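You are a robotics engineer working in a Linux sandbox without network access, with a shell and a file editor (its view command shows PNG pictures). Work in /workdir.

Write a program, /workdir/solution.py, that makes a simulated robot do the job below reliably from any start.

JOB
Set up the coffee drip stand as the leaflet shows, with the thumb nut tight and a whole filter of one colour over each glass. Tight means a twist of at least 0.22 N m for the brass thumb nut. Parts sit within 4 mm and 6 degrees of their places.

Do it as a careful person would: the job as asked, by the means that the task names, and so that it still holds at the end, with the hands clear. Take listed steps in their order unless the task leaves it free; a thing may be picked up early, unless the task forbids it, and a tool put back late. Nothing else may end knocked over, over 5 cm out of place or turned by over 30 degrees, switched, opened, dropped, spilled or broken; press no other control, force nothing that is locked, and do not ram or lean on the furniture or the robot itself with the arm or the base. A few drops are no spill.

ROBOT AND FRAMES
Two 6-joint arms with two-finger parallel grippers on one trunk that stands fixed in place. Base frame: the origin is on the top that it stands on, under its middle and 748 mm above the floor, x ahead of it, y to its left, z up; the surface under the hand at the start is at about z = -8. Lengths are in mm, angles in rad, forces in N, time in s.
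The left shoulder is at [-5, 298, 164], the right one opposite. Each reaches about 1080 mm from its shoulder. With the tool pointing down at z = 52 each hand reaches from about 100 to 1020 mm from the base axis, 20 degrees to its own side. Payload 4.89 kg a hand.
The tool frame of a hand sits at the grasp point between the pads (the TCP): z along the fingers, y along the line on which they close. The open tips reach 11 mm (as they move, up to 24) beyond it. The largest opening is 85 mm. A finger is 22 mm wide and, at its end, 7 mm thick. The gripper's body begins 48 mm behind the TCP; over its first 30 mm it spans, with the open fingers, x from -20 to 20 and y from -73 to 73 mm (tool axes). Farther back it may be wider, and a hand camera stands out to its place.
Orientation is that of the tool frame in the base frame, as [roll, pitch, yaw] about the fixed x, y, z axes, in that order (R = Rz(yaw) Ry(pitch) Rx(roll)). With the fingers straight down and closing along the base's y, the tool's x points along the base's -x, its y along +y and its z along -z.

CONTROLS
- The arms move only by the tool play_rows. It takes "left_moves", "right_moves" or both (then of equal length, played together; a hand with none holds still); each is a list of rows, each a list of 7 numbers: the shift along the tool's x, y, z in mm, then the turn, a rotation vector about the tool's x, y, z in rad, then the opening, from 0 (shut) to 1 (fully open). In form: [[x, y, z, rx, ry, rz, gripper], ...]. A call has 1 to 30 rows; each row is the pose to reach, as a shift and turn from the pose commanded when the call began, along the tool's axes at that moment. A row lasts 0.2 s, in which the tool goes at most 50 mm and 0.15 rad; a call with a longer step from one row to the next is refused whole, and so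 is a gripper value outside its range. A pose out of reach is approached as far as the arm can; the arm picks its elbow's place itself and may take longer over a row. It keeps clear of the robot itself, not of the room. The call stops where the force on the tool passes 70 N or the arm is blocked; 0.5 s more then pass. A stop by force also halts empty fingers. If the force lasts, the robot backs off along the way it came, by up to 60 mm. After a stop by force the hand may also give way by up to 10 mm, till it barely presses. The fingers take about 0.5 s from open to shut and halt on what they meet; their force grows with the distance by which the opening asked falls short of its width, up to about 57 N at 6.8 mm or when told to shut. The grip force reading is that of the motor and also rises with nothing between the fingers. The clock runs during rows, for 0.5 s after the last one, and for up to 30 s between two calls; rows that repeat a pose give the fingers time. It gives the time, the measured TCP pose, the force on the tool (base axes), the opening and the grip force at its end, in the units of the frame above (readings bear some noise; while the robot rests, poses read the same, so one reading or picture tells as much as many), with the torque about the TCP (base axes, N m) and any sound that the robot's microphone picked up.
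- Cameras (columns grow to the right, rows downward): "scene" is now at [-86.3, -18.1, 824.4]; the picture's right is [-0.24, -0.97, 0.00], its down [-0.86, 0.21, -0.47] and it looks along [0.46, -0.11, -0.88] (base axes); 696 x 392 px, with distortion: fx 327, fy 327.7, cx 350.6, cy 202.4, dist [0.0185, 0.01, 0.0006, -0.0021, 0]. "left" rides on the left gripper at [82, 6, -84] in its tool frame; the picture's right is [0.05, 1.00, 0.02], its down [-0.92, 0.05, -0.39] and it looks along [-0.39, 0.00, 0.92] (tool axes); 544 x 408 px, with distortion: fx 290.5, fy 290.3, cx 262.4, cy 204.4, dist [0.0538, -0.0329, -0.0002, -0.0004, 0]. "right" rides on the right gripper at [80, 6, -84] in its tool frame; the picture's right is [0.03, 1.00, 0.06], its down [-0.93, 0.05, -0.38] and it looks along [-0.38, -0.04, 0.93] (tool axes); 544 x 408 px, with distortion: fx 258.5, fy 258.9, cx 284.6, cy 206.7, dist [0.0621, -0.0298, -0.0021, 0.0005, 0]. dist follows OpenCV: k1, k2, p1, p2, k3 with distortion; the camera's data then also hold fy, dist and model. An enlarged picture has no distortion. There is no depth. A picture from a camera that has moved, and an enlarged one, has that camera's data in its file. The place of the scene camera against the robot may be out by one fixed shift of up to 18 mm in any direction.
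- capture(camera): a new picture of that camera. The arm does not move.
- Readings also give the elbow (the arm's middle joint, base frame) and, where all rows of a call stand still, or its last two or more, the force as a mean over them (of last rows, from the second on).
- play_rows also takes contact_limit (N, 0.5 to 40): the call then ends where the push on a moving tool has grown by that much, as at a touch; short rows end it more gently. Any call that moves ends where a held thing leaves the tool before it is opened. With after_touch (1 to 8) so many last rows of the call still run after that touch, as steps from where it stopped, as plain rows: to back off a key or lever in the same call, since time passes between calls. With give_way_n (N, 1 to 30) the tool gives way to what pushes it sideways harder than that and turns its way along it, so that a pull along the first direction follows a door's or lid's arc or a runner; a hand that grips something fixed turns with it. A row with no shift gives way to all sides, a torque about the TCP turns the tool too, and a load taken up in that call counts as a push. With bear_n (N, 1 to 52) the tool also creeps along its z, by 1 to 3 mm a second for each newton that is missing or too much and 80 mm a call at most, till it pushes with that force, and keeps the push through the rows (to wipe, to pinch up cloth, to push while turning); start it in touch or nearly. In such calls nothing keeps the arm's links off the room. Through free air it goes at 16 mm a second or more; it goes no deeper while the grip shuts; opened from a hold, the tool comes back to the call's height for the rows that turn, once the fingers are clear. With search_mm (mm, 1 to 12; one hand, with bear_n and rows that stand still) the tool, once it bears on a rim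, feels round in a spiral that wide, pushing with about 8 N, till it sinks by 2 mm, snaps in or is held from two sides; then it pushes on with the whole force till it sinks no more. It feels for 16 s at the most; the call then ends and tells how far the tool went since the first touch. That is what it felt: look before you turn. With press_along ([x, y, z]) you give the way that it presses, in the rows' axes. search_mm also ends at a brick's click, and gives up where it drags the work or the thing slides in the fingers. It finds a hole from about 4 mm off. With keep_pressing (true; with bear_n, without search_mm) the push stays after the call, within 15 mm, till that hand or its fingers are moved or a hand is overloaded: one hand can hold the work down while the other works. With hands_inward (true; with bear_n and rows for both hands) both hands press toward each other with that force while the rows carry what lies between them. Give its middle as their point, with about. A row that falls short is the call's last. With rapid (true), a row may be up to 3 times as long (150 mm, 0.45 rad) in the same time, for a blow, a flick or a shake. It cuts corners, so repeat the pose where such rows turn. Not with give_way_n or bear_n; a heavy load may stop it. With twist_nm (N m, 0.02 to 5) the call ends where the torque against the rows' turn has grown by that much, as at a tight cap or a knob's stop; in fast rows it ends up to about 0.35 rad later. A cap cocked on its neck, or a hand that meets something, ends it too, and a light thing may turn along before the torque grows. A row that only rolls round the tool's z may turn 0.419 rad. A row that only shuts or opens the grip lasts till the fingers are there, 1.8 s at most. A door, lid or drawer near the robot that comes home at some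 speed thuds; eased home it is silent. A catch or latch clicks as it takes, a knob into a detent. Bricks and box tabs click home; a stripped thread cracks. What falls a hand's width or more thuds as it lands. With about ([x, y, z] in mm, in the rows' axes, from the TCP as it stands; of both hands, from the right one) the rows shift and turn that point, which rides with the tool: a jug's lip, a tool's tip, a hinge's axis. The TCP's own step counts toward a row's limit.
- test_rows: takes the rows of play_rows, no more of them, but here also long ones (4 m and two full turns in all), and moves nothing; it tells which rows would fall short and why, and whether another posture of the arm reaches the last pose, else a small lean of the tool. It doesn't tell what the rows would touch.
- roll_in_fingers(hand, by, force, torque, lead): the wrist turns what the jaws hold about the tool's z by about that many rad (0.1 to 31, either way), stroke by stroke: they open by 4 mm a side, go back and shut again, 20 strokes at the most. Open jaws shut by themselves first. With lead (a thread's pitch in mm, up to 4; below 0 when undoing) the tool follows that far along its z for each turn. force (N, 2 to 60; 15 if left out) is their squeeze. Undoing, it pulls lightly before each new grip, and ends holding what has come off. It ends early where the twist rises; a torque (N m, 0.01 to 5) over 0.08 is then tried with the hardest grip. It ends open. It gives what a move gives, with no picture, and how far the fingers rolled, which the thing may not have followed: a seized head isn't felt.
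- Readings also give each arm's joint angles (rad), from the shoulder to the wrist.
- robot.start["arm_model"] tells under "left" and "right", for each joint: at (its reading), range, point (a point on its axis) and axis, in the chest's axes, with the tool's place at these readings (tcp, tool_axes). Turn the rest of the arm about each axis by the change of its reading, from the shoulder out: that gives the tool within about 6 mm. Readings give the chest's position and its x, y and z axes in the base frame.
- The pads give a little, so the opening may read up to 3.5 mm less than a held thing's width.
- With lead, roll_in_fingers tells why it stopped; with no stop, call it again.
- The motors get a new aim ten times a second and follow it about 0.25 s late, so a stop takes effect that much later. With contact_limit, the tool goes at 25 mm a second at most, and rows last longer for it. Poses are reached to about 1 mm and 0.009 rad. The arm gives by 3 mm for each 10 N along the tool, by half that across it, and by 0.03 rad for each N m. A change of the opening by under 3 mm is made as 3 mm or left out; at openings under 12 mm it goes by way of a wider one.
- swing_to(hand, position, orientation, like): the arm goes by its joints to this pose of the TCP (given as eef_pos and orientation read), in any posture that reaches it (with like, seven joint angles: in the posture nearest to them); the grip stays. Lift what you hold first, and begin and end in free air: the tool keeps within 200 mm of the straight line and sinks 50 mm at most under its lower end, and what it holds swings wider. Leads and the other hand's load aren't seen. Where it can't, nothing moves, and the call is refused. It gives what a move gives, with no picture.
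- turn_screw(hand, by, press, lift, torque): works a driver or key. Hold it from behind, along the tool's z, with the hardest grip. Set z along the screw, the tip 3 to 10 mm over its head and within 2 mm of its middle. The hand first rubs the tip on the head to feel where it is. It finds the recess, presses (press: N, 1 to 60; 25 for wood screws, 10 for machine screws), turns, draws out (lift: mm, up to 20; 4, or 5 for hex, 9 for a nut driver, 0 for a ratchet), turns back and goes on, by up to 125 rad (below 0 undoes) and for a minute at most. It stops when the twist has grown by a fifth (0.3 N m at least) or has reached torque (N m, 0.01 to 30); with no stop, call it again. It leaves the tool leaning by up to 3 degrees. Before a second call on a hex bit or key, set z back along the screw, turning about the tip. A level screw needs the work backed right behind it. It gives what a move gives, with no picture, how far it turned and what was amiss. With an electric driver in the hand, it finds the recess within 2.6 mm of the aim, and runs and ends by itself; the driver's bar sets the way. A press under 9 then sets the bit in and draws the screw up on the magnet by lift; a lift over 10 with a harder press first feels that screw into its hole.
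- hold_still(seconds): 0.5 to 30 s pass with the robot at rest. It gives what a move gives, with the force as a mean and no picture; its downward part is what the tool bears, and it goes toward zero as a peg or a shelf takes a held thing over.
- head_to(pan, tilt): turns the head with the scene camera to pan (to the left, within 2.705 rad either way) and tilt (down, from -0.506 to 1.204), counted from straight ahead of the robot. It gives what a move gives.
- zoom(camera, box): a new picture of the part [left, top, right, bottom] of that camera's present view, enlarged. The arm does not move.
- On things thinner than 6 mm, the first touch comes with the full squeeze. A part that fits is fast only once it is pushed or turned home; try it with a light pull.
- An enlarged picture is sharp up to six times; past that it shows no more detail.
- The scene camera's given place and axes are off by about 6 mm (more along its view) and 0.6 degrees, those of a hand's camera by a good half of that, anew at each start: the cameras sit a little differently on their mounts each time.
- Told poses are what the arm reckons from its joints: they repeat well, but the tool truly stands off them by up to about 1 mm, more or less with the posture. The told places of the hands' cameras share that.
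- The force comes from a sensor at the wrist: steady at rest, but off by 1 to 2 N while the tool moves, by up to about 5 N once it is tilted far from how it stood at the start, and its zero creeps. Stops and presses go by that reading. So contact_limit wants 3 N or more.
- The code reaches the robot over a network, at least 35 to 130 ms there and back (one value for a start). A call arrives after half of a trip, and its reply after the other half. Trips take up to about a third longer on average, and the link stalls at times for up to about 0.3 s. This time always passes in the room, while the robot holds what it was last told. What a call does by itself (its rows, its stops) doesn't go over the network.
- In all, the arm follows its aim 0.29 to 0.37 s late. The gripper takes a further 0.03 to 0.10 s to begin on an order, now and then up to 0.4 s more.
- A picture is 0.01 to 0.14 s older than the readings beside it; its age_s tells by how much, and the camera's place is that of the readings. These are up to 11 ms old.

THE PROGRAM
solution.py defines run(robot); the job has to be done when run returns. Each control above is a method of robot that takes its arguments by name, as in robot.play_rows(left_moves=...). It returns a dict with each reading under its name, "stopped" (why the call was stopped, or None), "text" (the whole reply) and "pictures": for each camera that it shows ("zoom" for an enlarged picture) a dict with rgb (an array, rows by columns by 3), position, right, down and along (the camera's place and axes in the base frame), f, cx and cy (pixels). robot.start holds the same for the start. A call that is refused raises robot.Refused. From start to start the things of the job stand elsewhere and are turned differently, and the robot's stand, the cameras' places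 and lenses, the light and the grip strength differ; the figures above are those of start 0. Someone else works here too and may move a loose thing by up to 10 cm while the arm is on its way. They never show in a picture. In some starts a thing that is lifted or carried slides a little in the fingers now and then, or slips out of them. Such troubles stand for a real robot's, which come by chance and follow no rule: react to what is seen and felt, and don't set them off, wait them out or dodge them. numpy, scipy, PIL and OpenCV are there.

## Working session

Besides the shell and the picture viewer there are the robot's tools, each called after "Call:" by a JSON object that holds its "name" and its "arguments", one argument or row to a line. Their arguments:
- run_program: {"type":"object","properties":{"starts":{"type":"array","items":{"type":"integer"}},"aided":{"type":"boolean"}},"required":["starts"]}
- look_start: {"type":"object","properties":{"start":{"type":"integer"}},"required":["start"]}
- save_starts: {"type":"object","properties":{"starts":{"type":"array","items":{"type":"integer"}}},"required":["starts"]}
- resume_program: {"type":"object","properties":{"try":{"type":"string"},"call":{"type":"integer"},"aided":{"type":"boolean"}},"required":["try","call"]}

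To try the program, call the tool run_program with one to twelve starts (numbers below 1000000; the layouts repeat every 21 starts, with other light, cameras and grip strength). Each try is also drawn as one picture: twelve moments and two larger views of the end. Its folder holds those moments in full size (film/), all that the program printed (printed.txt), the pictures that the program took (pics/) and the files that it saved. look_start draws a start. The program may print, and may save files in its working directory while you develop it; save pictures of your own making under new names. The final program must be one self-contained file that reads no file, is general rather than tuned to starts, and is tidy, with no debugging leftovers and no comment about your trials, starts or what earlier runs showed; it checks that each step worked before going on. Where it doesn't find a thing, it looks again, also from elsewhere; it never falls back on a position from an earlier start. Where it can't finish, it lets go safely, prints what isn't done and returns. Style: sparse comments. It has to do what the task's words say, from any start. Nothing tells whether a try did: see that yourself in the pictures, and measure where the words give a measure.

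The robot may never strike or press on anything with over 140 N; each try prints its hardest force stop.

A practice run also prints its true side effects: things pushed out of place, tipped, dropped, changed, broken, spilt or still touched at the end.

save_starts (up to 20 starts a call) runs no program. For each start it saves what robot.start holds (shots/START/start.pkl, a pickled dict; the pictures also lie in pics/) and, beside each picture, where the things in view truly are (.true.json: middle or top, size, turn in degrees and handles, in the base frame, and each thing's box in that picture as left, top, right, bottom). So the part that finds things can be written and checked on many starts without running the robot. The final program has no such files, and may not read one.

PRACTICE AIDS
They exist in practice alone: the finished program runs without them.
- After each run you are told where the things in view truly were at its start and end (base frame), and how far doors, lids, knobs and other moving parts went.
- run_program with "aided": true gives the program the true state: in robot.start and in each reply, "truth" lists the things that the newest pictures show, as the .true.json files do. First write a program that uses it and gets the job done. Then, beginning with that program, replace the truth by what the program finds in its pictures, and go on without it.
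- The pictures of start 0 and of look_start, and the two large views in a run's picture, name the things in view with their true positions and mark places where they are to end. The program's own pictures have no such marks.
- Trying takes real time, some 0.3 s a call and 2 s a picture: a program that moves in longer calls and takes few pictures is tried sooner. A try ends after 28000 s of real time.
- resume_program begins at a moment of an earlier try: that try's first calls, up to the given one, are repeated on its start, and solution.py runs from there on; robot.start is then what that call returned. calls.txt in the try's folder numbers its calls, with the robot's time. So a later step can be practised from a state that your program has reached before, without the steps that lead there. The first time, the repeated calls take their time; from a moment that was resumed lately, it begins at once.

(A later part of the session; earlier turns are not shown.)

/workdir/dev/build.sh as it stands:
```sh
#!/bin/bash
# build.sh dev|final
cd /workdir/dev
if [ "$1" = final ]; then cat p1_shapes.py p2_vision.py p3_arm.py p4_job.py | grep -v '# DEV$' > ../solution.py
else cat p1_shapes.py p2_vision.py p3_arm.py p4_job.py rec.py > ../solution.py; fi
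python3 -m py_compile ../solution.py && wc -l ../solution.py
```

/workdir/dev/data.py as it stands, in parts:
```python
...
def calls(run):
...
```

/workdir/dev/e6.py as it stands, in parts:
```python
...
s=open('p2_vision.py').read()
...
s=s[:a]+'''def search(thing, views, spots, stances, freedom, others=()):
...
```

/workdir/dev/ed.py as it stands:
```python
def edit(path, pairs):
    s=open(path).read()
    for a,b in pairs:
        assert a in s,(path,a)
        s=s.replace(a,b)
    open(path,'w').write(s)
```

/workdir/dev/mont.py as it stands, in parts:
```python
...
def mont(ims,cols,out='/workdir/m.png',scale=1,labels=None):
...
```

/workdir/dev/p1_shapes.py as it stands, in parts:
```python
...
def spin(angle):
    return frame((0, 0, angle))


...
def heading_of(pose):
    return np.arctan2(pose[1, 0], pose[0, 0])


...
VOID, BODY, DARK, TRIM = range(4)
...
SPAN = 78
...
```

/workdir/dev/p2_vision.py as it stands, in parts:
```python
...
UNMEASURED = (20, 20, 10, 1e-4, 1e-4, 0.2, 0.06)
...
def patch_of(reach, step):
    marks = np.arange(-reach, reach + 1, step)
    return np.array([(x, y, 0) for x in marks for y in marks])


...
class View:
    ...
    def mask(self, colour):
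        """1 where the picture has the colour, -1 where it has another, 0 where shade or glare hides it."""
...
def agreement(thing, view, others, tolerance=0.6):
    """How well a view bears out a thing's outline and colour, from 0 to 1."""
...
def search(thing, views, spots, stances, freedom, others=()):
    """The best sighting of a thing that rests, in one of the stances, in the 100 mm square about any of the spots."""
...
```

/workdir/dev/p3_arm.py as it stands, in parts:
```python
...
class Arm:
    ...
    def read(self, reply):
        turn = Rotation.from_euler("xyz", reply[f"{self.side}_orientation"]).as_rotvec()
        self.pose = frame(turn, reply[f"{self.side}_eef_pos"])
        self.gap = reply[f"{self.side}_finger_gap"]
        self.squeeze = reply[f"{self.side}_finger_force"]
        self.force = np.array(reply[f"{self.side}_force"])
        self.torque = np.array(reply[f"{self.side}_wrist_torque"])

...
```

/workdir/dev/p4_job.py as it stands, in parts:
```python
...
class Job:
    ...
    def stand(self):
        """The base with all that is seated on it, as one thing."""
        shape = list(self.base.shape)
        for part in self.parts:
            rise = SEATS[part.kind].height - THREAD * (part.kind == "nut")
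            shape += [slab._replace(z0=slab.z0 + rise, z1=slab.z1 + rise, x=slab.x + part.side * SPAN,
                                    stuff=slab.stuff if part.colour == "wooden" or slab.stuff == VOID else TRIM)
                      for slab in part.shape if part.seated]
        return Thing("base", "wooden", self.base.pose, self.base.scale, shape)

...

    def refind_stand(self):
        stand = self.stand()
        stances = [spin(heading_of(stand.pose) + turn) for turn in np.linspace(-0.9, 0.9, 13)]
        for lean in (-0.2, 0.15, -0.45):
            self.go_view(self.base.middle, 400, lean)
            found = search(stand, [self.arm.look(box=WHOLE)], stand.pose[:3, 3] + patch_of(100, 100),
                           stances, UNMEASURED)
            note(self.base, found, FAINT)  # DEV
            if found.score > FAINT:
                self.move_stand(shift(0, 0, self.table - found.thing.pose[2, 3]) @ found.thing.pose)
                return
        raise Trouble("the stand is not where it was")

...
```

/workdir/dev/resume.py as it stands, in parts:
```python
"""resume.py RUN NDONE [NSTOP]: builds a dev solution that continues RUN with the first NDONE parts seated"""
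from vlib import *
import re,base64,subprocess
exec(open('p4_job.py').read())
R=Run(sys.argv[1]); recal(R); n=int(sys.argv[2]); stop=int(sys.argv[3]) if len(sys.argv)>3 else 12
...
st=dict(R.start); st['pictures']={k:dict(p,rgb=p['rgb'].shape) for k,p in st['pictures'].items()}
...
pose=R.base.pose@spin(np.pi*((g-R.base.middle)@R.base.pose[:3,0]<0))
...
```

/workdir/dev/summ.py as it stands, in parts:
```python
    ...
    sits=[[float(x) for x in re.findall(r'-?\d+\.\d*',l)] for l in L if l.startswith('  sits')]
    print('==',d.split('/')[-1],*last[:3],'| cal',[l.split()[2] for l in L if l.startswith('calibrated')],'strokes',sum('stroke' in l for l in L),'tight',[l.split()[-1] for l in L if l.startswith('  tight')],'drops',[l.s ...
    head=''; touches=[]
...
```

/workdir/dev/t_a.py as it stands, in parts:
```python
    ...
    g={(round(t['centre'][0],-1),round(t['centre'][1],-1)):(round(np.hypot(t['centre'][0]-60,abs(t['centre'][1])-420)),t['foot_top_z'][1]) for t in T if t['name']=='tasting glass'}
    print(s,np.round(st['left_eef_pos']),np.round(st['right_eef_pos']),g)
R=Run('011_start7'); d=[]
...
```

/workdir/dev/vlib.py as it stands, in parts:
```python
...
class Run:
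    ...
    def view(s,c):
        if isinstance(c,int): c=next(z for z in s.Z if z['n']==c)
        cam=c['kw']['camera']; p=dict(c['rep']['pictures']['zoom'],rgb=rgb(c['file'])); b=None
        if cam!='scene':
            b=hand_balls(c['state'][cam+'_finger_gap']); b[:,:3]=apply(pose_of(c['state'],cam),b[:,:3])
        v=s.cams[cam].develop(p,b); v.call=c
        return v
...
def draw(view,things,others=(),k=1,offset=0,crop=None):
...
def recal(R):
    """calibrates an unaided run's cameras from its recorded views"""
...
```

```bash
cd /workdir; d=$(ls -d runs/*_start118 | tail -1); echo $d; grep -v 'find_parts [gwb]' $d/out.txt | cut -c1-150 | head -40
```

```text
runs/024_start118
2 t=595 red press #0
  find_parts red lid 0.88 [183.7 559.6  13.2] tilt 2 
  find_parts red press 0.75 [368.  514.2   5.8] tilt 123 
  inspect red press 0.77 [368.7 514.    5.7] tilt 124 d [ 0.8 -0.2 -0.1]
  pick red press 0.77 [368.6 514.    4.8] tilt 126 d [-0.1 -0.  -0.8]
  pick? red press 0.56 [372.2 516.4   2.9] tilt 126 d [ 3.6  2.4 -2. ]
  grip left lean 2.10 gap -0.2 sq 18.6 F [-0.2  0.2  2.5] pinned 0
red press: it has to be turned round first
55 t=664 red press #1
  inspect red press 0.82 [371.1 519.    6.3] tilt 123 d [-0.9  2.3 -3.2]
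  pick red press 0.83 [371. 519.   6.] tilt 123 d [-0.   0.  -0.3]
  pick? red press 0.69 [371.  518.9   4.8] tilt 126 d [-0.  -0.1 -1.2]
  grip left lean 1.25 gap -0.2 sq 19.2 F [ 0.  -4.1  4.4] pinned 0
  measure_hold? red press 0.85 [371.6 289.7 257.8] tilt 72 d [-0.6  0.2 -3.5]
  place? red chamber 0.00 LOW [405.7 304.9 149.7] tilt 0 d [ 1.8  0.4 -0. ]
  place wooden base 0.32 [392.8 224.9  84.5] tilt 0 d [ 1.3 -0.2 20.5]
  measure_hold? red press 0.86 [373.4 288.5 257.8] tilt 71 d [ 0.5 -0.1 -0.1]
  place? red chamber 0.00 LOW [406.1 305.  149.7] tilt 0 d [ 0.2  0.8 -0.1]
red press: the red chamber is not where it was
81 t=709 red press #2
  inspect red press 0.83 [366.5 510.7   5.8] tilt 124 d [-5.  -8.1  0.3]
  pick red press 0.84 [366.5 510.6   5.9] tilt 123 d [-0.  -0.   0.2]
red press: the fingers met something on their way
90 t=722 red press #3
  find_parts red lid 0.87 [183.1 558.9  14. ] tilt 2 d [-0.6 -0.7  0.8]
  find_parts red press 0.56 [365.  511.6   9.9] tilt 14 d [-1.5  0.9  3.9]
  inspect red press 0.33 LOW [367.2 510.7   8.3] tilt 29 d [ 2.2 -0.8 -1.6]
  inspect red press 0.84 [365.4 511.6   4.8] tilt 124 d [ 0.4  0.  -5. ]
  inspect red press 0.81 [365.4 511.6   6.2] tilt 124 d [-0.   0.   1.4]
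  pick red press 0.83 [365.1 511.4   6.5] tilt 124 d [-0.3 -0.2  0.3]
  pick? red press 0.88 [365.  511.3   5.8] tilt 124 d [-0.1 -0.1 -0.7]
  grip left lean 1.45 gap -0.2 sq 21.2 F [ 2.  -3.   4.2] pinned 0
  measure_hold? red press 0.83 [442.1 311.4 261. ] tilt 83 d [ 0.5  0.  -1.5]
  place? red chamber 0.00 LOW [406.  304.7 149.7] tilt 0 d [ 0.1  0.5 -0. ]
  place wooden base 0.32 [392.  223.1  85.2] tilt 0 d [-0.8 -1.8 21.2]
  measure_hold? red press 0.83 [441.1 308.6 260.1] tilt 83 d [ 0.2 -0.4 -0. ]
  place? red chamber 0.00 LOW [406.2 304.6 149.7] tilt 0 d [ 1.   2.3 -0.1]
red press: the red chamber is not where it was
161 t=804 red press #4
  inspect red press 0.83 [358.9 516.    6. ] tilt 123 d [-6.4  4.8  0.5]
```

```bash
cd /workdir/dev; python3 - <<'E'
from ed import edit
edit('resume.py',[("re.findall(r'  inspect clear glass \\S+ \\[(.*?)\\].*\\n  sits',out)[0]","re.findall(r'  inspect (?:clear glass|green saucer) \\S+ \\[(.*?)\\].*\\n  sits',out)[0 if n<5 else -1]")])
E
grep -h 'install wooden base' ../runs/0{15,20}*/out.txt; cat > t_c.py <<'E'
from vlib import *
exec(open('p4_job.py').read()); note=lambda *a:None
R=Run('020_start118'); recal(R); J=Job(R)
for p in (J.base,*J.parts): p.scale=R.scale
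J.base.pose=R.base.pose
for p in J.parts[:8]: p.pose=p.seat; p.seated=True
import pickle
C=[]
with open('../runs/024_start118/calls.pkl','rb') as f:
    try:
        while 1: C.append(pickle.load(f))
    except EOFError: pass
files=sorted(glob.glob('../runs/024_start118/pics/*_zoom.png'),key=lambda p:int(os.path.basename(p).split('_')[0])); Z=[c for c in C if c['name']=='zoom']; files=files[-len(Z):]
for c in C:
    if 'left_eef_pos' in c['rep']: last=c['rep']
    c['state']=last
ims=[]
for c,f in zip(Z,files):
    c['file']=f
    if 'refind_stand' in c['stack']:
        v=R.view(c); st=J.stand()
        stances = [spin(heading_of(st.pose) + turn) for turn in np.linspace(-0.9, 0.9, 13)]
        fd=search(st,[v],st.pose[:3,3]+patch_of(100,100),stances,UNMEASURED); agreement(fd.thing,v,())
        print(fd.score,agreement.last,fd.thing.scale,fd.thing.pose[:3,3],[round(float(s.score),2) for s in search.last[1]])
        ims.append(draw(v,[fd.thing],k=3,crop=600))
        m=v.mask('wooden'); w=View(v.camera,np.uint8(np.dstack([m]*3)*127+128),v.told,v.focal,v.centre,None); ims.append(draw(w,[fd.thing],k=3,crop=600))
mont(ims[:2],2)
E
python3 t_c.py
```

```text
  install wooden base 0.77 [388.5 141.6  74.6] tilt 0 d [-0.8  0.8  2.4]
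  install wooden base 0.71 [ 470.5 -188.3   64.3] tilt 0 d [-1.2  1.1  2.2]
  install wooden base 0.71 [381.2 203.9  70.4] tilt 0 d [0.1 0.1 2.2]
  install wooden base 0.70 [383.9 178.2  65.3] tilt 0 d [-2.2  0.7  2.2]
  install wooden base 0.76 [393.4 224.8  66.1] tilt 0 d [ 1.  -0.1  2.2]
  install wooden base 0.80 [389.3 140.8  74.2] tilt 0 d [-0.3  0.2  2.2]
  install wooden base 0.76 [ 432.6 -146.1   61.7] tilt 0 d [-0.5  0.5  2.1]
0.31801424039131027 (np.float64(0.6642083352192241), np.float64(0.45262629447441094)) 1.0283049211110116 [392.79 224.83  -6.02] [0.32, 0.07, 0.08, 0.04, 0.05]
0.4500400577732491 (np.float64(0.710719440355316), np.float64(0.5552518195628455)) 1.0281294095091185 [392.93 224.99  -6.01] [0.45, 0.09, 0.03, 0.03, 0.07]
0.4383810668565838 (np.float64(0.7011557402480048), np.float64(0.5499369423618935)) 1.0283106552979915 [392.61 225.    -5.99] [0.44, 0.1, 0.03, 0.04, 0.03]
0.539570883899674 (np.float64(0.7261061713593319), np.float64(0.628655080587575)) 1.0274759809252798 [392.94 225.61  -5.95] [0.54, 0.25, 0.06, 0.04, 0.04]
```

View /workdir/m.png

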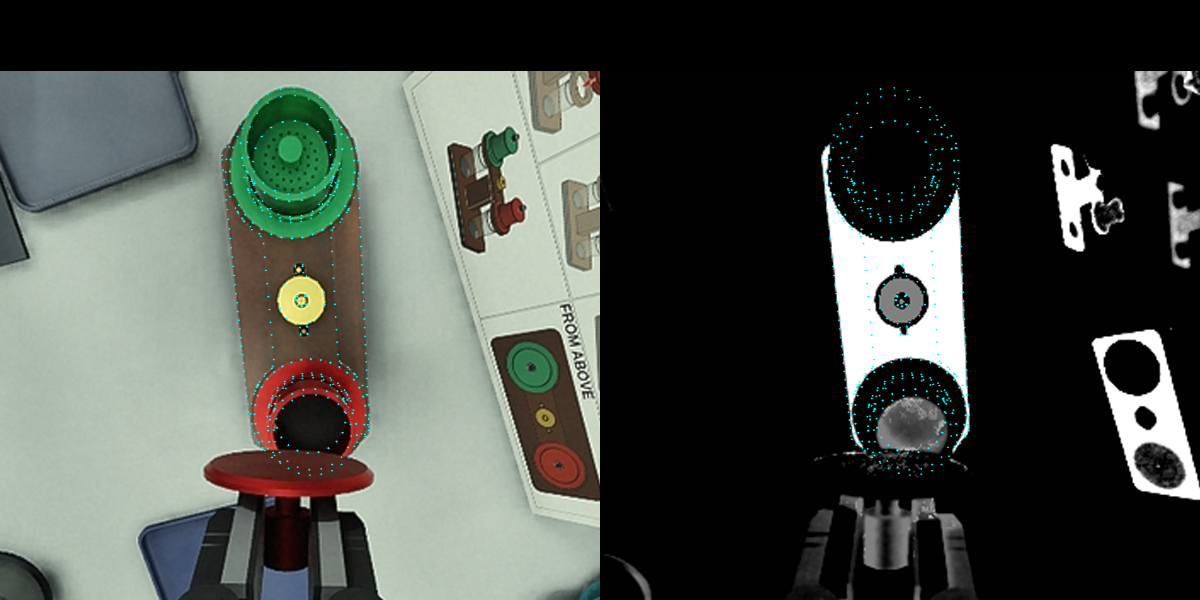

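```bash
cd /workdir/dev; python3 - <<'E'
from ed import edit
edit('p4_job.py',[('''            shape += [slab._replace(z0=slab.z0 + rise, z1=slab.z1 + rise, x=slab.x + part.side * SPAN,
                                    stuff=slab.stuff if part.colour == "wooden" or slab.stuff == VOID else TRIM)
                      for slab in part.shape if part.seated]
''','''            for slab in part.shape if part.seated else ():
                stuff = slab.stuff if part.colour == "wooden" or slab.stuff == VOID else TRIM
                shape.append(slab._replace(z0=min(slab.z0, slab.z1 - 4) + rise, z1=slab.z1 + rise,
                                           x=slab.x + part.side * SPAN, stuff=stuff))
''')])
E
python3 t_c.py; python3 resume.py 020_start118 9 12
```

```text
0.5929631185642763 (np.float64(0.6624623372810756), np.float64(0.730060027522218)) 1.0281324642250642 [392.81 224.88  -6.02] [0.59, 0.1, 0.08, 0.02, 0.08]
0.672652897073761 (np.float64(0.7000674126185912), np.float64(0.7735663479859276)) 1.0288059447948001 [392.92 224.91  -5.97] [0.67, 0.17, 0.07, 0.03, 0.1]
0.6433386506832642 (np.float64(0.6825260338907052), np.float64(0.7611976690998633)) 1.0302409848394969 [392.57 224.73  -5.88] [0.64, 0.17, 0.12, 0.09, 0.09]
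0.711406733647452 (np.float64(0.7112068873898654), np.float64(0.8640427115965973)) 1.0273050134029624 [392.96 225.59  -5.96] [0.71, 0.34, 0.09, 0.17, 0.02]
1461 ../solution.py
```

Call:
{"name": "resume_program", "arguments": {
  "try": "020_start118",
  "call": 391
}}

```text
start 118: the program ran to its end; ended at 783 s after 136 calls; force stops 0; side effects: none; picture: runs/025_start118/film.png
truly, at the start (base frame, mm): phin stand base middle [392.0, 225.0, 64.0], turned -99.0 degrees; filter bridge middle [224.0, 261.0, 0.0], turned -95.0 degrees; green phin saucer middle [209.0, -12.0, 7.0], turned 171.0 degrees; green phin chamber middle [216.0, -201.0, 23.0], turned -89.0 degrees; green phin press middle [308.0, -57.0, 11.0], turned 20.0 degrees; green phin lid middle [115.0, -107.0, 8.0], turned 147.0 degrees; tasting glass middle [278.0, 615.0, 40.0], turned -88.0 degrees; red phin saucer middle [224.0, 419.0, 18.0], turned -86.0 degrees; red phin chamber middle [188.0, 635.0, 26.0], turned -20.0 degrees; red phin press middle [368.0, 514.0, 7.0], turned -87.0 degrees; tasting glass middle [285.0, -217.0, 36.0], turned -92.0 degrees; brass thumb nut middle [233.0, 672.0, 7.0], turned -177.0 degrees; drip stand leaflet middle [642.0, 184.0, 126.0], turned -82.0 degrees
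truly, at the end (base frame, mm): phin stand base middle [392.0, 225.0, 64.0], turned -99.0 degrees; filter bridge middle [392.0, 226.0, 115.0], turned -99.0 degrees; green phin saucer middle [406.0, 305.0, 124.0], turned -134.0 degrees; green phin chamber middle [406.0, 305.0, 149.0], turned -97.0 degrees; green phin lid middle [406.0, 305.0, 183.0], turned 153.0 degrees; tasting glass middle [380.0, 146.0, 50.0], turned 143.0 degrees; red phin saucer middle [379.0, 147.0, 124.0], turned -144.0 degrees; red phin chamber middle [379.0, 147.0, 149.0], turned -135.0 degrees; red phin lid middle [379.0, 147.0, 183.0], turned -90.0 degrees; tasting glass middle [405.0, 305.0, 50.0], turned -53.0 degrees; brass thumb nut middle [392.0, 225.0, 130.0], turned -29.0 degrees
```

```bash
cd /workdir; d=$(ls -d runs/*_start118 | tail -1); echo $d; grep -v 'find_parts [gwb]' $d/out.txt | cut -c1-150 | head -50
```

```text
runs/025_start118
2 t=595 red press #0
  find_parts red lid 0.88 [183.6 559.5  13. ] tilt 1 
  find_parts red press 0.77 [368.  514.3   6.1] tilt 123 
  inspect red press 0.78 [368.7 514.1   5.7] tilt 124 d [ 0.7 -0.2 -0.4]
  pick red press 0.77 [368.7 514.1   5.9] tilt 123 d [-0.  -0.   0.2]
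  pick? red press 0.80 [368.8 514.1   5.9] tilt 123 d [ 0.2  0.  -0. ]
  grip left lean 2.10 gap -0.6 sq 18.8 F [-0.7  0.6  0.5] pinned 0
red press: it has to be turned round first
57 t=666 red press #1
  inspect red press 0.82 [369.  513.5   6.4] tilt 123 d [-0.7 -1.1 -3.4]
  pick red press 0.84 [368.9 513.5   6.1] tilt 123 d [-0.   0.  -0.3]
  pick? red press 0.68 [368.7 513.2   4.5] tilt 126 d [-0.2 -0.3 -1.5]
  grip left lean 1.25 gap -0.6 sq 19.9 F [ 0.2 -4.3  3.4] pinned 0
  measure_hold? red press 0.89 [412.  133.8 259.8] tilt 71 d [ 0.  -0.1 -3.2]
  place? red chamber 0.86 [379.8 146.6 149.5] tilt 0 d [ 0.7  1.  -0.2]
  measure_hold? red press 0.63 [380.  146.6 208.8] tilt 0 d [ 0.2 -0.2 -0. ]
  touch False 29.9 drop 30.0 at [ 0.3 -0.3]
  feel_in? red chamber 0.65 [380.4 146.8 149.2] tilt 0 d [ 0.6  0.2 -0.3]
  inspect red press 0.93 [378.7 147.  153.5] tilt 0 d [-1.7  0.2  0.4]
  sits [-1.7  0.2  0.4] tilt 0.00
81 t=700 green lid #0
  inspect green lid 0.94 [ 114.4 -107.2    7.3] tilt 0 d [-0.   0.7  0.5]
  pick green lid 0.90 [ 114.3 -107.1    7.4] tilt 0 d [-0.1  0.1  0.1]
  pick? green lid 0.80 [ 114.1 -107.3    7.8] tilt 0 d [-0.3 -0.2  0.4]
  grip right lean 0.00 gap -0.0 sq 16.1 F [-0.8 -0.4  0.1] pinned 0
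  measure_hold? green lid 0.87 [412.3 318.  265.5] tilt 12 d [-0.2 -0.1  0.7]
  place? green chamber 0.82 [405.  304.6 149.6] tilt 0 d [ 1.   0.2 -0.1]
  measure_hold? green lid 0.83 [405.6 305.  209.8] tilt 0 d [-0.   0.1 -0.3]
  touch True -0.7 drop 0.0 at [0.  0.4]
  inspect green lid 0.86 [405.2 304.5 182.9] tilt 0 d [ 0.2 -0.  -0.7]
  sits [ 0.2 -0.  -0.7] tilt 0.00
107 t=739 red lid #0
  inspect red lid 0.95 [183.2 558.7  12.6] tilt 2 d [-0.4 -0.8 -0.4]
  pick red lid 0.94 [183.3 558.9  12.4] tilt 2 d [ 0.1  0.1 -0.2]
  pick? red lid 0.89 [183.6 559.3  12.2] tilt 2 d [ 0.3  0.4 -0.3]
  grip left lean 0.33 gap -0.4 sq 15.9 F [-0.3  0.   2.1] pinned 0
  measure_hold? red lid 0.89 [419.2 120.5 255.7] tilt 19 d [ 0.3 -0.9  0.1]
  place? red chamber 0.79 [379.6 146.7 149.2] tilt 0 d [-0.8 -0.1 -0. ]
  measure_hold? red lid 0.82 [379.1 146.9 209.6] tilt 0 d [0.  0.3 0.2]
  touch True -0.9 drop 0.0 at [0.5 0.1]
  inspect red lid 0.89 [379.8 147.  182.7] tilt 0 d [ 0.2  0.3 -0.5]
  sits [ 0.2  0.3 -0.5] tilt 0.00
done
```

```bash
cd /workdir; python3 - <<'E'
import sys; sys.path.insert(0,'dev')
from ed import edit
edit('dev/summ.py',[("'tight',[l.split()[-1] for l in L if l.startswith('  tight')]","'tight',len(T),round(sum(T[-8:])/8,2)"),
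("    print('==',","    T=[float(l.split()[-1]) for l in L if l.startswith('  tight')]\n    print('==',")])
E
mkdir -p dev/old/v026; cp dev/p*.py dev/old/v026; dev/build.sh dev
```

```text
1461 ../solution.py
```

Call:
{"name": "run_program", "arguments": {
  "starts": [420,421,422,424,425,428,429,430,431,432,434,436]
}}

```text
start 420: the program ran to its end; ended at 653 s after 447 calls; force stops 0; side effects: none; picture: runs/026_start420/film.png
truly, at the start (base frame, mm): phin stand base middle [446.0, -154.0, 65.0], turned 97.0 degrees; filter bridge middle [234.0, -168.0, -1.0], turned 5.0 degrees; green phin saucer middle [340.0, -410.0, 6.0], turned -168.0 degrees; green phin chamber middle [306.0, -593.0, 23.0], turned 66.0 degrees; green phin press middle [423.0, -604.0, 11.0], turned 12.0 degrees; green phin lid middle [269.0, -466.0, 11.0], turned -96.0 degrees; tasting glass middle [361.0, -537.0, 37.0], turned 62.0 degrees; red phin saucer middle [271.0, 55.0, 6.0], turned -168.0 degrees; red phin chamber middle [303.0, 224.0, 23.0], turned -124.0 degrees; red phin press middle [332.0, 137.0, 11.0], turned 25.0 degrees; red phin lid middle [226.0, 139.0, 11.0], turned 67.0 degrees; tasting glass middle [200.0, 223.0, 37.0], turned -42.0 degrees; brass thumb nut middle [242.0, 265.0, 5.0], turned -167.0 degrees; drip stand leaflet middle [627.0, -90.0, 125.0], turned -84.0 degrees; yellow t-shirt middle [596.0, 345.0, 39.0], its own corners (two of the hem, then the upper outer ends) [[673.0, 304.0, -6.0], [641.0, 362.0, -7.0], [566.0, 454.0, -7.0], [672.0, 386.0, -7.0]], the middle of its top edge [596.0, 401.0, 64.0], 12% lying open
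truly, at the end (base frame, mm): phin stand base middle [446.0, -154.0, 65.0], turned 97.0 degrees; filter bridge middle [446.0, -154.0, 119.0], turned -83.0 degrees; green phin saucer middle [456.0, -238.0, 128.0], turned -128.0 degrees; green phin chamber middle [456.0, -238.0, 154.0], turned 133.0 degrees; green phin lid middle [457.0, -238.0, 189.0], turned -45.0 degrees; tasting glass middle [436.0, -71.0, 51.0], turned 113.0 degrees; red phin saucer middle [435.0, -72.0, 128.0], turned 176.0 degrees; red phin chamber middle [436.0, -72.0, 154.0], turned -146.0 degrees; red phin lid middle [437.0, -72.0, 189.0], turned 61.0 degrees; tasting glass middle [456.0, -237.0, 51.0], turned -79.0 degrees; brass thumb nut middle [446.0, -154.0, 134.0], turned 8.0 degrees

start 421: the program ran to its end; ended at 742 s after 557 calls; force stops 0; side effects: phs tray b tipped; phs tray b was pushed out of place; picture: runs/026_start421/film.png
truly, at the start (base frame, mm): phin stand base middle [442.0, -184.0, 64.0], turned -79.0 degrees; filter bridge middle [221.0, -195.0, 1.0], turned 28.0 degrees; red phin saucer middle [244.0, 15.0, 9.0], turned 131.0 degrees; red phin chamber middle [241.0, 247.0, 24.0], turned -101.0 degrees; red phin press middle [340.0, 96.0, 12.0], turned -55.0 degrees; red phin lid middle [263.0, 114.0, 13.0], turned -47.0 degrees; tasting glass middle [338.0, 204.0, 37.0], turned -48.0 degrees; green phin saucer middle [363.0, -438.0, 8.0], turned -161.0 degrees; green phin chamber middle [232.0, -501.0, 20.0], turned 169.0 degrees; green phin press middle [331.0, -680.0, 11.0], turned 148.0 degrees; tasting glass middle [417.0, -634.0, 37.0], turned -111.0 degrees; brass thumb nut middle [271.0, 177.0, 7.0], turned 121.0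 degrees; yellow t-shirt middle [612.0, 333.0, 41.0], its own corners (two of the hem, then the upper outer ends) [[686.0, 288.0, -4.0], [657.0, 348.0, -5.0], [587.0, 443.0, -5.0], [689.0, 370.0, -5.0]], the middle of its top edge [614.0, 389.0, 66.0], 12% lying open; drip stand leaflet middle [670.0, -83.0, 127.0], turned -81.0 degrees; slate parts tray middle [290.0, 133.0, 1.0], turned -90.0 degrees
truly, at the end (base frame, mm): phin stand base middle [425.0, -84.0, 64.0], turned -85.0 degrees; filter bridge middle [425.0, -84.0, 116.0], turned 95.0 degrees; red phin saucer middle [417.0, -3.0, 125.0], turned 98.0 degrees; red phin chamber middle [417.0, -1.0, 150.0], turned -149.0 degrees; red phin press middle [327.0, 158.0, 12.0], turned -48.0 degrees; red phin lid middle [248.0, 167.0, 13.0], turned -40.0 degrees; tasting glass middle [418.0, -4.0, 51.0], turned -87.0 degrees; green phin saucer middle [431.0, -165.0, 125.0], turned -125.0 degrees; green phin chamber middle [431.0, -166.0, 150.0], turned -103.0 degrees; green phin press middle [417.0, -61.0, 194.0], turned -91.0 degrees; tasting glass middle [431.0, -165.0, 51.0], turned -122.0 degrees; brass thumb nut middle [425.0, -84.0, 130.0], turned 89.0 degrees

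start 422: the program ran to its end; ended at 652 s after 445 calls; force stops 0; side effects: none; picture: runs/026_start422/film.png
truly, at the start (base frame, mm): phin stand base middle [404.0, 68.0, 61.0], turned 169.0 degrees; filter bridge middle [194.0, 117.0, -2.0], turned -93.0 degrees; green phin saucer middle [258.0, -104.0, 5.0], turned -30.0 degrees; green phin chamber middle [-2.0, -175.0, 18.0], turned -38.0 degrees; green phin press middle [239.0, -187.0, 10.0], turned -135.0 degrees; green phin lid middle [98.0, -85.0, 7.0], turned 97.0 degrees; tasting glass middle [336.0, 590.0, 34.0], turned -8.0 degrees; red phin saucer middle [372.0, 340.0, 10.0], turned 55.0 degrees; red phin chamber middle [217.0, -286.0, 22.0], turned -56.0 degrees; red phin press middle [416.0, 458.0, 10.0], turned 134.0 degrees; red phin lid middle [350.0, 453.0, 10.0], turned -98.0 degrees; tasting glass middle [430.0, 526.0, 34.0], turned 94.0 degrees; brass thumb nut middle [416.0, 591.0, 4.0], turned -86.0 degrees; slate parts tray middle [367.0, 474.0, -2.0], turned -96.0 degrees; drip stand leaflet middle [671.0, 74.0, 125.0], turned -100.0 degrees; yellow t-shirt middle [735.0, 543.0, 39.0], its own corners (two of the hem, then the upper outer ends) [[793.0, 480.0, -6.0], [782.0, 545.0, -6.0], [743.0, 656.0, -7.0], [819.0, 556.0, -7.0]], the middle of its top edge [753.0, 596.0, 64.0], 12% lying open
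truly, at the end (base frame, mm): phin stand base middle [404.0, 68.0, 61.0], turned 169.0 degrees; filter bridge middle [404.0, 68.0, 112.0], turned -11.0 degrees; green phin saucer middle [482.0, 54.0, 121.0], turned -30.0 degrees; green phin chamber middle [482.0, 54.0, 145.0], turned -79.0 degrees; green phin lid middle [483.0, 53.0, 178.0], turned 71.0 degrees; tasting glass middle [482.0, 54.0, 48.0], turned -94.0 degrees; red phin saucer middle [327.0, 82.0, 121.0], turned 0.0 degrees; red phin chamber middle [328.0, 82.0, 145.0], turned -6.0 degrees; red phin press middle [326.0, 82.0, 148.0], turned 82.0 degrees; red phin lid middle [328.0, 82.0, 178.0], turned -169.0 degrees; tasting glass middle [327.0, 82.0, 48.0], turned 26.0 degrees; brass thumb nut middle [404.0, 68.0, 126.0], turned 168.0 degrees

start 424: the program ran to its end; ended at 647 s after 449 calls; force stops 0; side effects: none; picture: runs/026_start424/film.png
truly, at the start (base frame, mm): phin stand base middle [405.0, 174.0, 64.0], turned -103.0 degrees; filter bridge middle [249.0, 198.0, 2.0], turned -103.0 degrees; red phin saucer middle [299.0, 386.0, 11.0], turned 31.0 degrees; red phin chamber middle [422.0, 561.0, 25.0], turned -121.0 degrees; red phin press middle [283.0, -59.0, 13.0], turned 5.0 degrees; red phin lid middle [241.0, -122.0, 14.0], turned -44.0 degrees; tasting glass middle [284.0, -253.0, 37.0], turned 164.0 degrees; green phin saucer middle [219.0, -19.0, 10.0], turned 64.0 degrees; green phin chamber middle [11.0, -105.0, 21.0], turned 143.0 degrees; green phin press middle [401.0, 439.0, 13.0], turned 175.0 degrees; green phin lid middle [333.0, 486.0, 14.0], turned 49.0 degrees; tasting glass middle [343.0, 583.0, 37.0], turned -106.0 degrees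; brass thumb nut middle [417.0, 630.0, 8.0], turned 37.0 degrees; slate parts tray middle [363.0, 515.0, 2.0], turned -100.0 degrees; drip stand leaflet middle [629.0, 71.0, 128.0], turned -85.0 degrees
truly, at the end (base frame, mm): phin stand base middle [405.0, 174.0, 64.0], turned -103.0 degrees; filter bridge middle [405.0, 173.0, 114.0], turned -103.0 degrees; red phin saucer middle [423.0, 249.0, 123.0], turned 4.0 degrees; red phin chamber middle [423.0, 249.0, 147.0], turned -166.0 degrees; red phin lid middle [423.0, 249.0, 180.0], turned -27.0 degrees; tasting glass middle [423.0, 249.0, 50.0], turned -149.0 degrees; green phin saucer middle [388.0, 98.0, 123.0], turned 92.0 degrees; green phin chamber middle [388.0, 97.0, 147.0], turned 114.0 degrees; green phin press middle [387.0, 98.0, 150.0], turned 115.0 degrees; green phin lid middle [388.0, 97.0, 180.0], turned -25.0 degrees; tasting glass middle [386.0, 98.0, 50.0], turned 152.0 degrees; brass thumb nut middle [405.0, 174.0, 128.0], turned 156.0 degrees

start 425: the program ran to its end; ended at 722 s after 491 calls; force stops 0; side effects: none; picture: runs/026_start425/film.png
truly, at the start (base frame, mm): phin stand base middle [383.0, 133.0, 64.0], turned -90.0 degrees; filter bridge middle [237.0, 128.0, 1.0], turned -98.0 degrees; red phin saucer middle [314.0, 343.0, 8.0], turned -115.0 degrees; red phin chamber middle [289.0, 552.0, 24.0], turned 133.0 degrees; red phin press middle [349.0, 434.0, 12.0], turned 152.0 degrees; red phin lid middle [266.0, -257.0, 13.0], turned -60.0 degrees; tasting glass middle [344.0, 508.0, 37.0], turned -120.0 degrees; green phin saucer middle [281.0, -123.0, 8.0], turned -140.0 degrees; green phin chamber middle [246.0, -348.0,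 24.0], turned -122.0 degrees; green phin press middle [317.0, -190.0, 12.0], turned 169.0 degrees; green phin lid middle [282.0, 436.0, 13.0], turned 8.0 degrees; tasting glass middle [326.0, -363.0, 41.0], turned 105.0 degrees; brass thumb nut middle [333.0, 603.0, 7.0], turned 90.0 degrees; drip stand leaflet middle [611.0, 90.0, 127.0], turned -79.0 degrees; slate parts tray middle [310.0, 460.0, 0.0], turned -83.0 degrees; yellow t-shirt middle [652.0, 601.0, 41.0], its own corners (two of the hem, then the upper outer ends) [[722.0, 548.0, -4.0], [699.0, 610.0, -4.0], [640.0, 713.0, -4.0], [733.0, 629.0, -4.0]], the middle of its top edge [661.0, 656.0, 66.0], 12% lying open
truly, at the end (base frame, mm): phin stand base middle [383.0, 133.0, 64.0], turned -90.0 degrees; filter bridge middle [383.0, 132.0, 114.0], turned -91.0 degrees; red phin saucer middle [384.0, 211.0, 124.0], turned -141.0 degrees; red phin chamber middle [383.0, 211.0, 148.0], turned 57.0 degrees; red phin press middle [384.0, 210.0, 151.0], turned 104.0 degrees; red phin lid middle [384.0, 211.0, 181.0], turned -19.0 degrees; tasting glass middle [382.0, 53.0, 50.0], turned 165.0 degrees; green phin saucer middle [381.0, 53.0, 124.0], turned -132.0 degrees; green phin chamber middle [381.0, 54.0, 148.0], turned -62.0 degrees; green phin lid middle [381.0, 53.0, 181.0], turned -58.0 degrees; tasting glass middle [384.0, 213.0, 50.0], turned -180.0 degrees; brass thumb nut middle [383.0, 133.0, 129.0], turned -60.0 degrees

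start 428: the program ran to its end; ended at 731 s after 508 calls; force stops 0; side effects: none; picture: runs/026_start428/film.png
truly, at the start (base frame, mm): phin stand base middle [382.0, -222.0, 55.0], turned -103.0 degrees; filter bridge middle [249.0, -195.0, -3.0], turned -90.0 degrees; red phin saucer middle [324.0, -466.0, 4.0], turned 74.0 degrees; red phin chamber middle [291.0, 217.0, 18.0], turned -134.0 degrees; red phin press middle [303.0, -614.0, 8.0], turned 155.0 degrees; tasting glass middle [208.0, -671.0, 30.0], turned -41.0 degrees; green phin saucer middle [360.0, -6.0, 4.0], turned -100.0 degrees; green phin chamber middle [352.0, 161.0, 18.0], turned -100.0 degrees; green phin press middle [353.0, 78.0, 8.0], turned 146.0 degrees; green phin lid middle [265.0, 68.0, 8.0], turned -118.0 degrees; tasting glass middle [291.0, -701.0, 30.0], turned 78.0 degrees; brass thumb nut middle [352.0, 237.0, 2.0], turned 141.0 degrees; yellow t-shirt middle [668.0, 249.0, 37.0], its own corners (two of the hem, then the upper outer ends) [[736.0, 194.0, -8.0], [715.0, 257.0, -8.0], [659.0, 362.0, -8.0], [750.0, 274.0, -8.0]], the middle of its top edge [678.0, 304.0, 62.0], 12% lying open; teal shorts middle [638.0, -686.0, 24.0], its own corners (two of the hem, then the upper outer ends) [[593.0, -674.0, -8.0], [598.0, -804.0, -8.0], [702.0, -806.0, -3.0], [732.0, -658.0, -7.0]], the middle of its top edge [656.0, -762.0, -8.0], 18% lying open; slate parts tray middle [308.0, 106.0, -3.0], turned -91.0 degrees
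truly, at the end (base frame, mm): phin stand base middle [382.0, -222.0, 55.0], turned -103.0 degrees; filter bridge middle [382.0, -222.0, 102.0], turned -103.0 degrees; red phin saucer middle [398.0, -149.0, 111.0], turned 136.0 degrees; red phin chamber middle [397.0, -149.0, 133.0], turned -162.0 degrees; red phin lid middle [397.0, -149.0, 164.0], turned 70.0 degrees; tasting glass middle [365.0, -293.0, 42.0], turned 82.0 degrees; green phin saucer middle [366.0, -293.0, 111.0], turned -123.0 degrees; green phin chamber middle [366.0, -293.0, 133.0], turned -128.0 degrees; green phin press middle [366.0, -295.0, 137.0], turned 122.0 degrees; green phin lid middle [366.0, -294.0, 164.0], turned -177.0 degrees; tasting glass middle [398.0, -150.0, 42.0], turned -160.0 degrees; brass thumb nut middle [382.0, -222.0, 115.0], turned 166.0 degrees

start 429: the program ran to its end; ended at 632 s after 443 calls; force stops 0; side effects: none; picture: runs/026_start429/film.png
truly, at the start (base frame, mm): phin stand base middle [448.0, 177.0, 60.0], turned 101.0 degrees; filter bridge middle [228.0, 209.0, 3.0], turned 54.0 degrees; green phin saucer middle [202.0, -19.0, 10.0], turned -73.0 degrees; green phin chamber middle [71.0, -194.0, 20.0], turned 169.0 degrees; green phin press middle [363.0, 533.0, 13.0], turned -149.0 degrees; green phin lid middle [116.0, -112.0, 10.0], turned -140.0 degrees; tasting glass middle [350.0, 607.0, 36.0], turned -13.0 degrees; red phin saucer middle [291.0, 401.0, 9.0], turned -3.0 degrees; red phin chamber middle [300.0, -198.0, 24.0], turned -77.0 degrees; red phin press middle [306.0, 4.0, 13.0], turned 118.0 degrees; tasting glass middle [262.0, 595.0, 36.0], turned -126.0 degrees; brass thumb nut middle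 [268.0, 676.0, 8.0], turned -41.0 degrees; drip stand leaflet middle [678.0, 227.0, 130.0], turned -96.0 degrees; navy parts tray middle [263.0, -143.0, 3.0], turned -89.0 degrees
truly, at the end (base frame, mm): phin stand base middle [448.0, 178.0, 60.0], turned 100.0 degrees; filter bridge middle [448.0, 178.0, 106.0], turned 100.0 degrees; green phin saucer middle [461.0, 108.0, 114.0], turned -41.0 degrees; green phin chamber middle [461.0, 108.0, 137.0], turned 162.0 degrees; green phin press middle [461.0, 109.0, 140.0], turned 147.0 degrees; green phin lid middle [462.0, 108.0, 167.0], turned -158.0 degrees; tasting glass middle [434.0, 249.0, 48.0], turned -124.0 degrees; red phin saucer middle [436.0, 249.0, 114.0], turned -38.0 degrees; red phin chamber middle [437.0, 249.0, 136.0], turned -53.0 degrees; red phin lid middle [437.0, 250.0, 167.0], turned 9.0 degrees; tasting glass middle [460.0, 108.0, 48.0], turned 124.0 degrees; brass thumb nut middle [448.0, 178.0, 119.0], turned -96.0 degrees

start 430: the program ran to its end; ended at 632 s after 434 calls; force stops 0; side effects: none; picture: runs/026_start430/film.png
truly, at the start (base frame, mm): phin stand base middle [421.0, 170.0, 64.0], turned -103.0 degrees; filter bridge middle [242.0, 178.0, -2.0], turned -104.0 degrees; red phin saucer middle [290.0, 388.0, 5.0], turned -111.0 degrees; red phin chamber middle [371.0, 552.0, 22.0], turned 36.0 degrees; red phin press middle [260.0, -107.0, 10.0], turned 126.0 degrees; red phin lid middle [200.0, -184.0, 10.0], turned -31.0 degrees; tasting glass middle [297.0, 573.0, 36.0], turned 119.0 degrees; green phin saucer middle [225.0, -39.0, 5.0], turned -100.0 degrees; green phin chamber middle [49.0, -216.0, 18.0], turned 60.0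 degrees; green phin press middle [371.0, 482.0, 10.0], turned 15.0 degrees; green phin lid middle [281.0, 475.0, 10.0], turned -126.0 degrees; tasting glass middle [289.0, -277.0, 36.0], turned -140.0 degrees; brass thumb nut middle [331.0, 635.0, 4.0], turned 136.0 degrees; slate parts tray middle [319.0, 493.0, -3.0], turned -98.0 degrees; drip stand leaflet middle [654.0, 189.0, 124.0], turned -102.0 degrees; yellow t-shirt middle [682.0, 624.0, 37.0], its own corners (two of the hem, then the upper outer ends) [[746.0, 565.0, -8.0], [730.0, 629.0, -8.0], [680.0, 737.0, -8.0], [765.0, 644.0, -8.0]], the middle of its top edge [695.0, 678.0, 63.0], 12% lying open
truly, at the end (base frame, mm): phin stand base middle [420.0, 171.0, 64.0], turned -104.0 degrees; filter bridge middle [420.0, 171.0, 118.0], turned -104.0 degrees; red phin saucer middle [440.0, 253.0, 128.0], turned -140.0 degrees; red phin chamber middle [439.0, 254.0, 154.0], turned -8.0 degrees; red phin lid middle [440.0, 254.0, 189.0], turned -29.0 degrees; tasting glass middle [441.0, 254.0, 50.0], turned 30.0 degrees; green phin saucer middle [400.0, 90.0, 128.0], turned -75.0 degrees; green phin chamber middle [400.0, 90.0, 154.0], turned 46.0 degrees; green phin press middle [398.0, 91.0, 158.0], turned -43.0 degrees; green phin lid middle [400.0, 91.0, 189.0], turned 160.0 degrees; tasting glass middle [401.0, 89.0, 50.0], turned -93.0 degrees; brass thumb nut middle [420.0, 171.0, 133.0], turned 43.0 degrees

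start 431: the program ran to its end; ended at 715 s after 461 calls; force stops 0; side effects: none; picture: runs/026_start431/film.png
truly, at the start (base frame, mm): phin stand base middle [393.0, -207.0, 57.0], turned 129.0 degrees; filter bridge middle [228.0, -230.0, -3.0], turned -83.0 degrees; red phin saucer middle [290.0, 13.0, 4.0], turned -38.0 degrees; red phin chamber middle [248.0, 196.0, 19.0], turned -90.0 degrees; red phin press middle [327.0, 100.0, 8.0], turned -90.0 degrees; red phin lid middle [255.0, 125.0, 9.0], turned -75.0 degrees; tasting glass middle [330.0, 186.0, 32.0], turned -90.0 degrees; green phin chamber middle [243.0, -563.0, 19.0], turned -102.0 degrees; green phin press middle [305.0, -520.0, 8.0], turned -91.0 degrees; tasting glass middle [289.0, -665.0, 32.0], turned 5.0 degrees; brass thumb nut middle [229.0, 257.0, 3.0], turned 17.0 degrees; yellow t-shirt middle [636.0, 264.0, 37.0], its own corners (two of the hem, then the upper outer ends) [[704.0, 211.0, -8.0], [683.0, 273.0, -8.0], [625.0, 376.0, -8.0], [717.0, 291.0, -8.0]], the middle of its top edge [644.0, 319.0, 62.0], 12% lying open; teal shorts middle [623.0, -671.0, 24.0], its own corners (two of the hem, then the upper outer ends) [[578.0, -660.0, -8.0], [586.0, -790.0, -8.0], [690.0, -790.0, -3.0], [717.0, -642.0, -7.0]], the middle of its top edge [643.0, -747.0, -8.0], 18% lying open; navy parts tray middle [266.0, -543.0, -3.0], turned -91.0 degrees; slate parts tray middle [288.0, 124.0, -3.0], turned -90.0 degrees; drip stand leaflet middle [663.0, -230.0, 124.0], turned -89.0 degrees
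truly, at the end (base frame, mm): phin stand base middle [431.0, -169.0, 57.0], turned 131.0 degrees; filter bridge middle [431.0, -169.0, 106.0], turned -49.0 degrees; red phin saucer middle [482.0, -227.0, 115.0], turned -84.0 degrees; red phin chamber middle [481.0, -227.0, 138.0], turned -110.0 degrees; red phin lid middle [482.0, -226.0, 170.0], turned -93.0 degrees; tasting glass middle [480.0, -226.0, 44.0], turned -124.0 degrees; green phin saucer middle [382.0, -111.0, 115.0], turned 24.0 degrees; green phin chamber middle [382.0, -111.0, 138.0], turned -1.0 degrees; green phin lid middle [383.0, -111.0, 170.0], turned 2.0 degrees; tasting glass middle [381.0, -112.0, 44.0], turned 60.0 degrees; brass thumb nut middle [431.0, -169.0, 120.0], turned -114.0 degrees

start 432: the program ran to its end; ended at 650 s after 453 calls; force stops 0; side effects: none; picture: runs/026_start432/film.png
truly, at the start (base frame, mm): phin stand base middle [404.0, 136.0, 55.0], turned 152.0 degrees; filter bridge middle [214.0, 124.0, -3.0], turned -101.0 degrees; green phin saucer middle [223.0, -72.0, 3.0], turned -154.0 degrees; green phin chamber middle [66.0, -146.0, 15.0], turned 168.0 degrees; green phin press middle [334.0, -178.0, 8.0], turned 30.0 degrees; green phin lid middle [105.0, -230.0, 4.0], turned 172.0 degrees; tasting glass middle [287.0, 546.0, 30.0], turned -61.0 degrees; red phin saucer middle [319.0, 335.0, 4.0], turned 96.0 degrees; red phin chamber middle [337.0, -269.0, 19.0], turned -121.0 degrees; red phin press middle [314.0, 445.0, 8.0], turned 65.0 degrees; red phin lid middle [232.0, 337.0, 8.0], turned 111.0 degrees; tasting glass middle [212.0, 501.0, 30.0], turned -93.0 degrees; brass thumb nut middle [223.0, 611.0,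 3.0], turned -172.0 degrees; drip stand leaflet middle [649.0, 166.0, 124.0], turned -85.0 degrees; yellow t-shirt middle [571.0, 641.0, 37.0], its own corners (two of the hem, then the upper outer ends) [[645.0, 596.0, -8.0], [617.0, 655.0, -8.0], [549.0, 752.0, -8.0], [649.0, 677.0, -8.0]], the middle of its top edge [574.0, 697.0, 63.0], 12% lying open; teal shorts middle [656.0, -290.0, 25.0], its own corners (two of the hem, then the upper outer ends) [[609.0, -283.0, -7.0], [630.0, -412.0, -7.0], [734.0, -401.0, -3.0], [746.0, -251.0, -7.0]], the middle of its top edge [683.0, -363.0, -7.0], 18% lying open
truly, at the end (base frame, mm): phin stand base middle [404.0, 137.0, 55.0], turned 152.0 degrees; filter bridge middle [404.0, 136.0, 102.0], turned -28.0 degrees; green phin saucer middle [469.0, 101.0, 111.0], turned -120.0 degrees; green phin chamber middle [469.0, 100.0, 134.0], turned 149.0 degrees; green phin lid middle [469.0, 101.0, 165.0], turned 174.0 degrees; tasting glass middle [469.0, 102.0, 43.0], turned -148.0 degrees; red phin saucer middle [340.0, 171.0, 111.0], turned 66.0 degrees; red phin chamber middle [339.0, 170.0, 134.0], turned -77.0 degrees; red phin press middle [338.0, 170.0, 137.0], turned 7.0 degrees; red phin lid middle [339.0, 170.0, 165.0], turned 88.0 degrees; tasting glass middle [339.0, 172.0, 43.0], turned 91.0 degrees; brass thumb nut middle [404.0, 137.0, 116.0], turned 174.0 degrees

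start 434: the program ran to its end; ended at 674 s after 439 calls; force stops 0; side effects: none; picture: runs/026_start434/film.png
truly, at the start (base frame, mm): phin stand base middle [360.0, 138.0, 60.0], turned -98.0 degrees; filter bridge middle [223.0, 127.0, -1.0], turned -93.0 degrees; red phin saucer middle [290.0, 336.0, 6.0], turned 141.0 degrees; red phin chamber middle [257.0, -238.0, 22.0], turned 84.0 degrees; red phin press middle [278.0, -105.0, 11.0], turned -83.0 degrees; red phin lid middle [283.0, 450.0, 11.0], turned 55.0 degrees; tasting glass middle [395.0, 499.0, 35.0], turned -32.0 degrees; green phin saucer middle [180.0, -98.0, 6.0], turned 130.0 degrees; green phin chamber middle [61.0, -138.0, 18.0], turned -150.0 degrees; green phin press middle [372.0, 402.0, 11.0], turned -49.0 degrees; green phin lid middle [159.0, -178.0, 11.0], turned 30.0 degrees; tasting glass middle [305.0, 518.0, 35.0], turned 3.0 degrees; brass thumb nut middle [286.0, 581.0, 5.0], turned -121.0 degrees; drip stand leaflet middle [636.0, 100.0, 126.0], turned -96.0 degrees; navy parts tray middle [214.0, -203.0, -1.0], turned -95.0 degrees
truly, at the end (base frame, mm): phin stand base middle [360.0, 138.0, 60.0], turned -98.0 degrees; filter bridge middle [359.0, 138.0, 110.0], turned -98.0 degrees; red phin saucer middle [370.0, 214.0, 119.0], turned 118.0 degrees; red phin chamber middle [369.0, 213.0, 142.0], turned 120.0 degrees; red phin lid middle [369.0, 213.0, 175.0], turned 1.0 degrees; tasting glass middle [369.0, 215.0, 47.0], turned -130.0 degrees; green phin saucer middle [349.0, 61.0, 119.0], turned 132.0 degrees; green phin chamber middle [349.0, 61.0, 142.0], turned -174.0 degrees; green phin press middle [348.0, 61.0, 146.0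], turned -106.0 degrees; green phin lid middle [349.0, 61.0, 175.0], turned 37.0 degrees; tasting glass middle [349.0, 62.0, 47.0], turned -111.0 degrees; brass thumb nut middle [360.0, 138.0, 124.0], turned 45.0 degrees

start 436: the program ran to its end; ended at 787 s after 495 calls; force stops 0; side effects: none; picture: runs/026_start436/film.png
truly, at the start (base frame, mm): phin stand base middle [459.0, -136.0, 59.0], turned 12.0 degrees; filter bridge middle [272.0, -72.0, 2.0], turned -90.0 degrees; red phin saucer middle [264.0, 126.0, 9.0], turned -57.0 degrees; red phin chamber middle [235.0, 304.0, 24.0], turned -84.0 degrees; red phin press middle [330.0, 165.0, 13.0], turned 174.0 degrees; red phin lid middle [244.0, 212.0, 13.0], turned -14.0 degrees; tasting glass middle [308.0, 301.0, 35.0], turned -141.0 degrees; green phin saucer middle [337.0, -277.0, 14.0], turned -169.0 degrees; green phin chamber middle [317.0, -477.0, 24.0], turned 60.0 degrees; green phin press middle [381.0, -405.0, 13.0], turned 74.0 degrees; green phin lid middle [237.0, -499.0, 9.0], turned -84.0 degrees; tasting glass middle [424.0, -511.0, 35.0], turned -141.0 degrees; brass thumb nut middle [215.0, 376.0, 8.0], turned -95.0 degrees; yellow t-shirt middle [595.0, 437.0, 42.0], its own corners (two of the hem, then the upper outer ends) [[671.0, 396.0, -3.0], [640.0, 454.0, -3.0], [566.0, 547.0, -3.0], [671.0, 477.0, -3.0]], the middle of its top edge [595.0, 493.0, 68.0], 12% lying open; drip stand leaflet middle [697.0, -90.0, 129.0], turned -81.0 degrees; slate parts tray middle [268.0, 243.0, 3.0], turned -82.0 degrees
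truly, at the end (base frame, mm): phin stand base middle [459.0, -136.0, 59.0], turned 12.0 degrees; filter bridge middle [459.0, -136.0, 105.0], turned -169.0 degrees; red phin saucer middle [388.0, -151.0, 113.0], turned -75.0 degrees; red phin chamber middle [389.0, -151.0, 136.0], turned -134.0 degrees; red phin press middle [390.0, -152.0, 139.0], turned 145.0 degrees; red phin lid middle [390.0, -151.0, 166.0], turned -50.0 degrees; tasting glass middle [529.0, -122.0, 47.0], turned -160.0 degrees; green phin saucer middle [531.0, -123.0, 113.0], turned -128.0 degrees; green phin chamber middle [530.0, -123.0, 136.0], turned 115.0 degrees; green phin lid middle [530.0, -123.0, 166.0], turned 2.0 degrees; tasting glass middle [388.0, -150.0, 47.0], turned -70.0 degrees; brass thumb nut middle [459.0, -136.0, 118.0], turned 90.0 degrees
```

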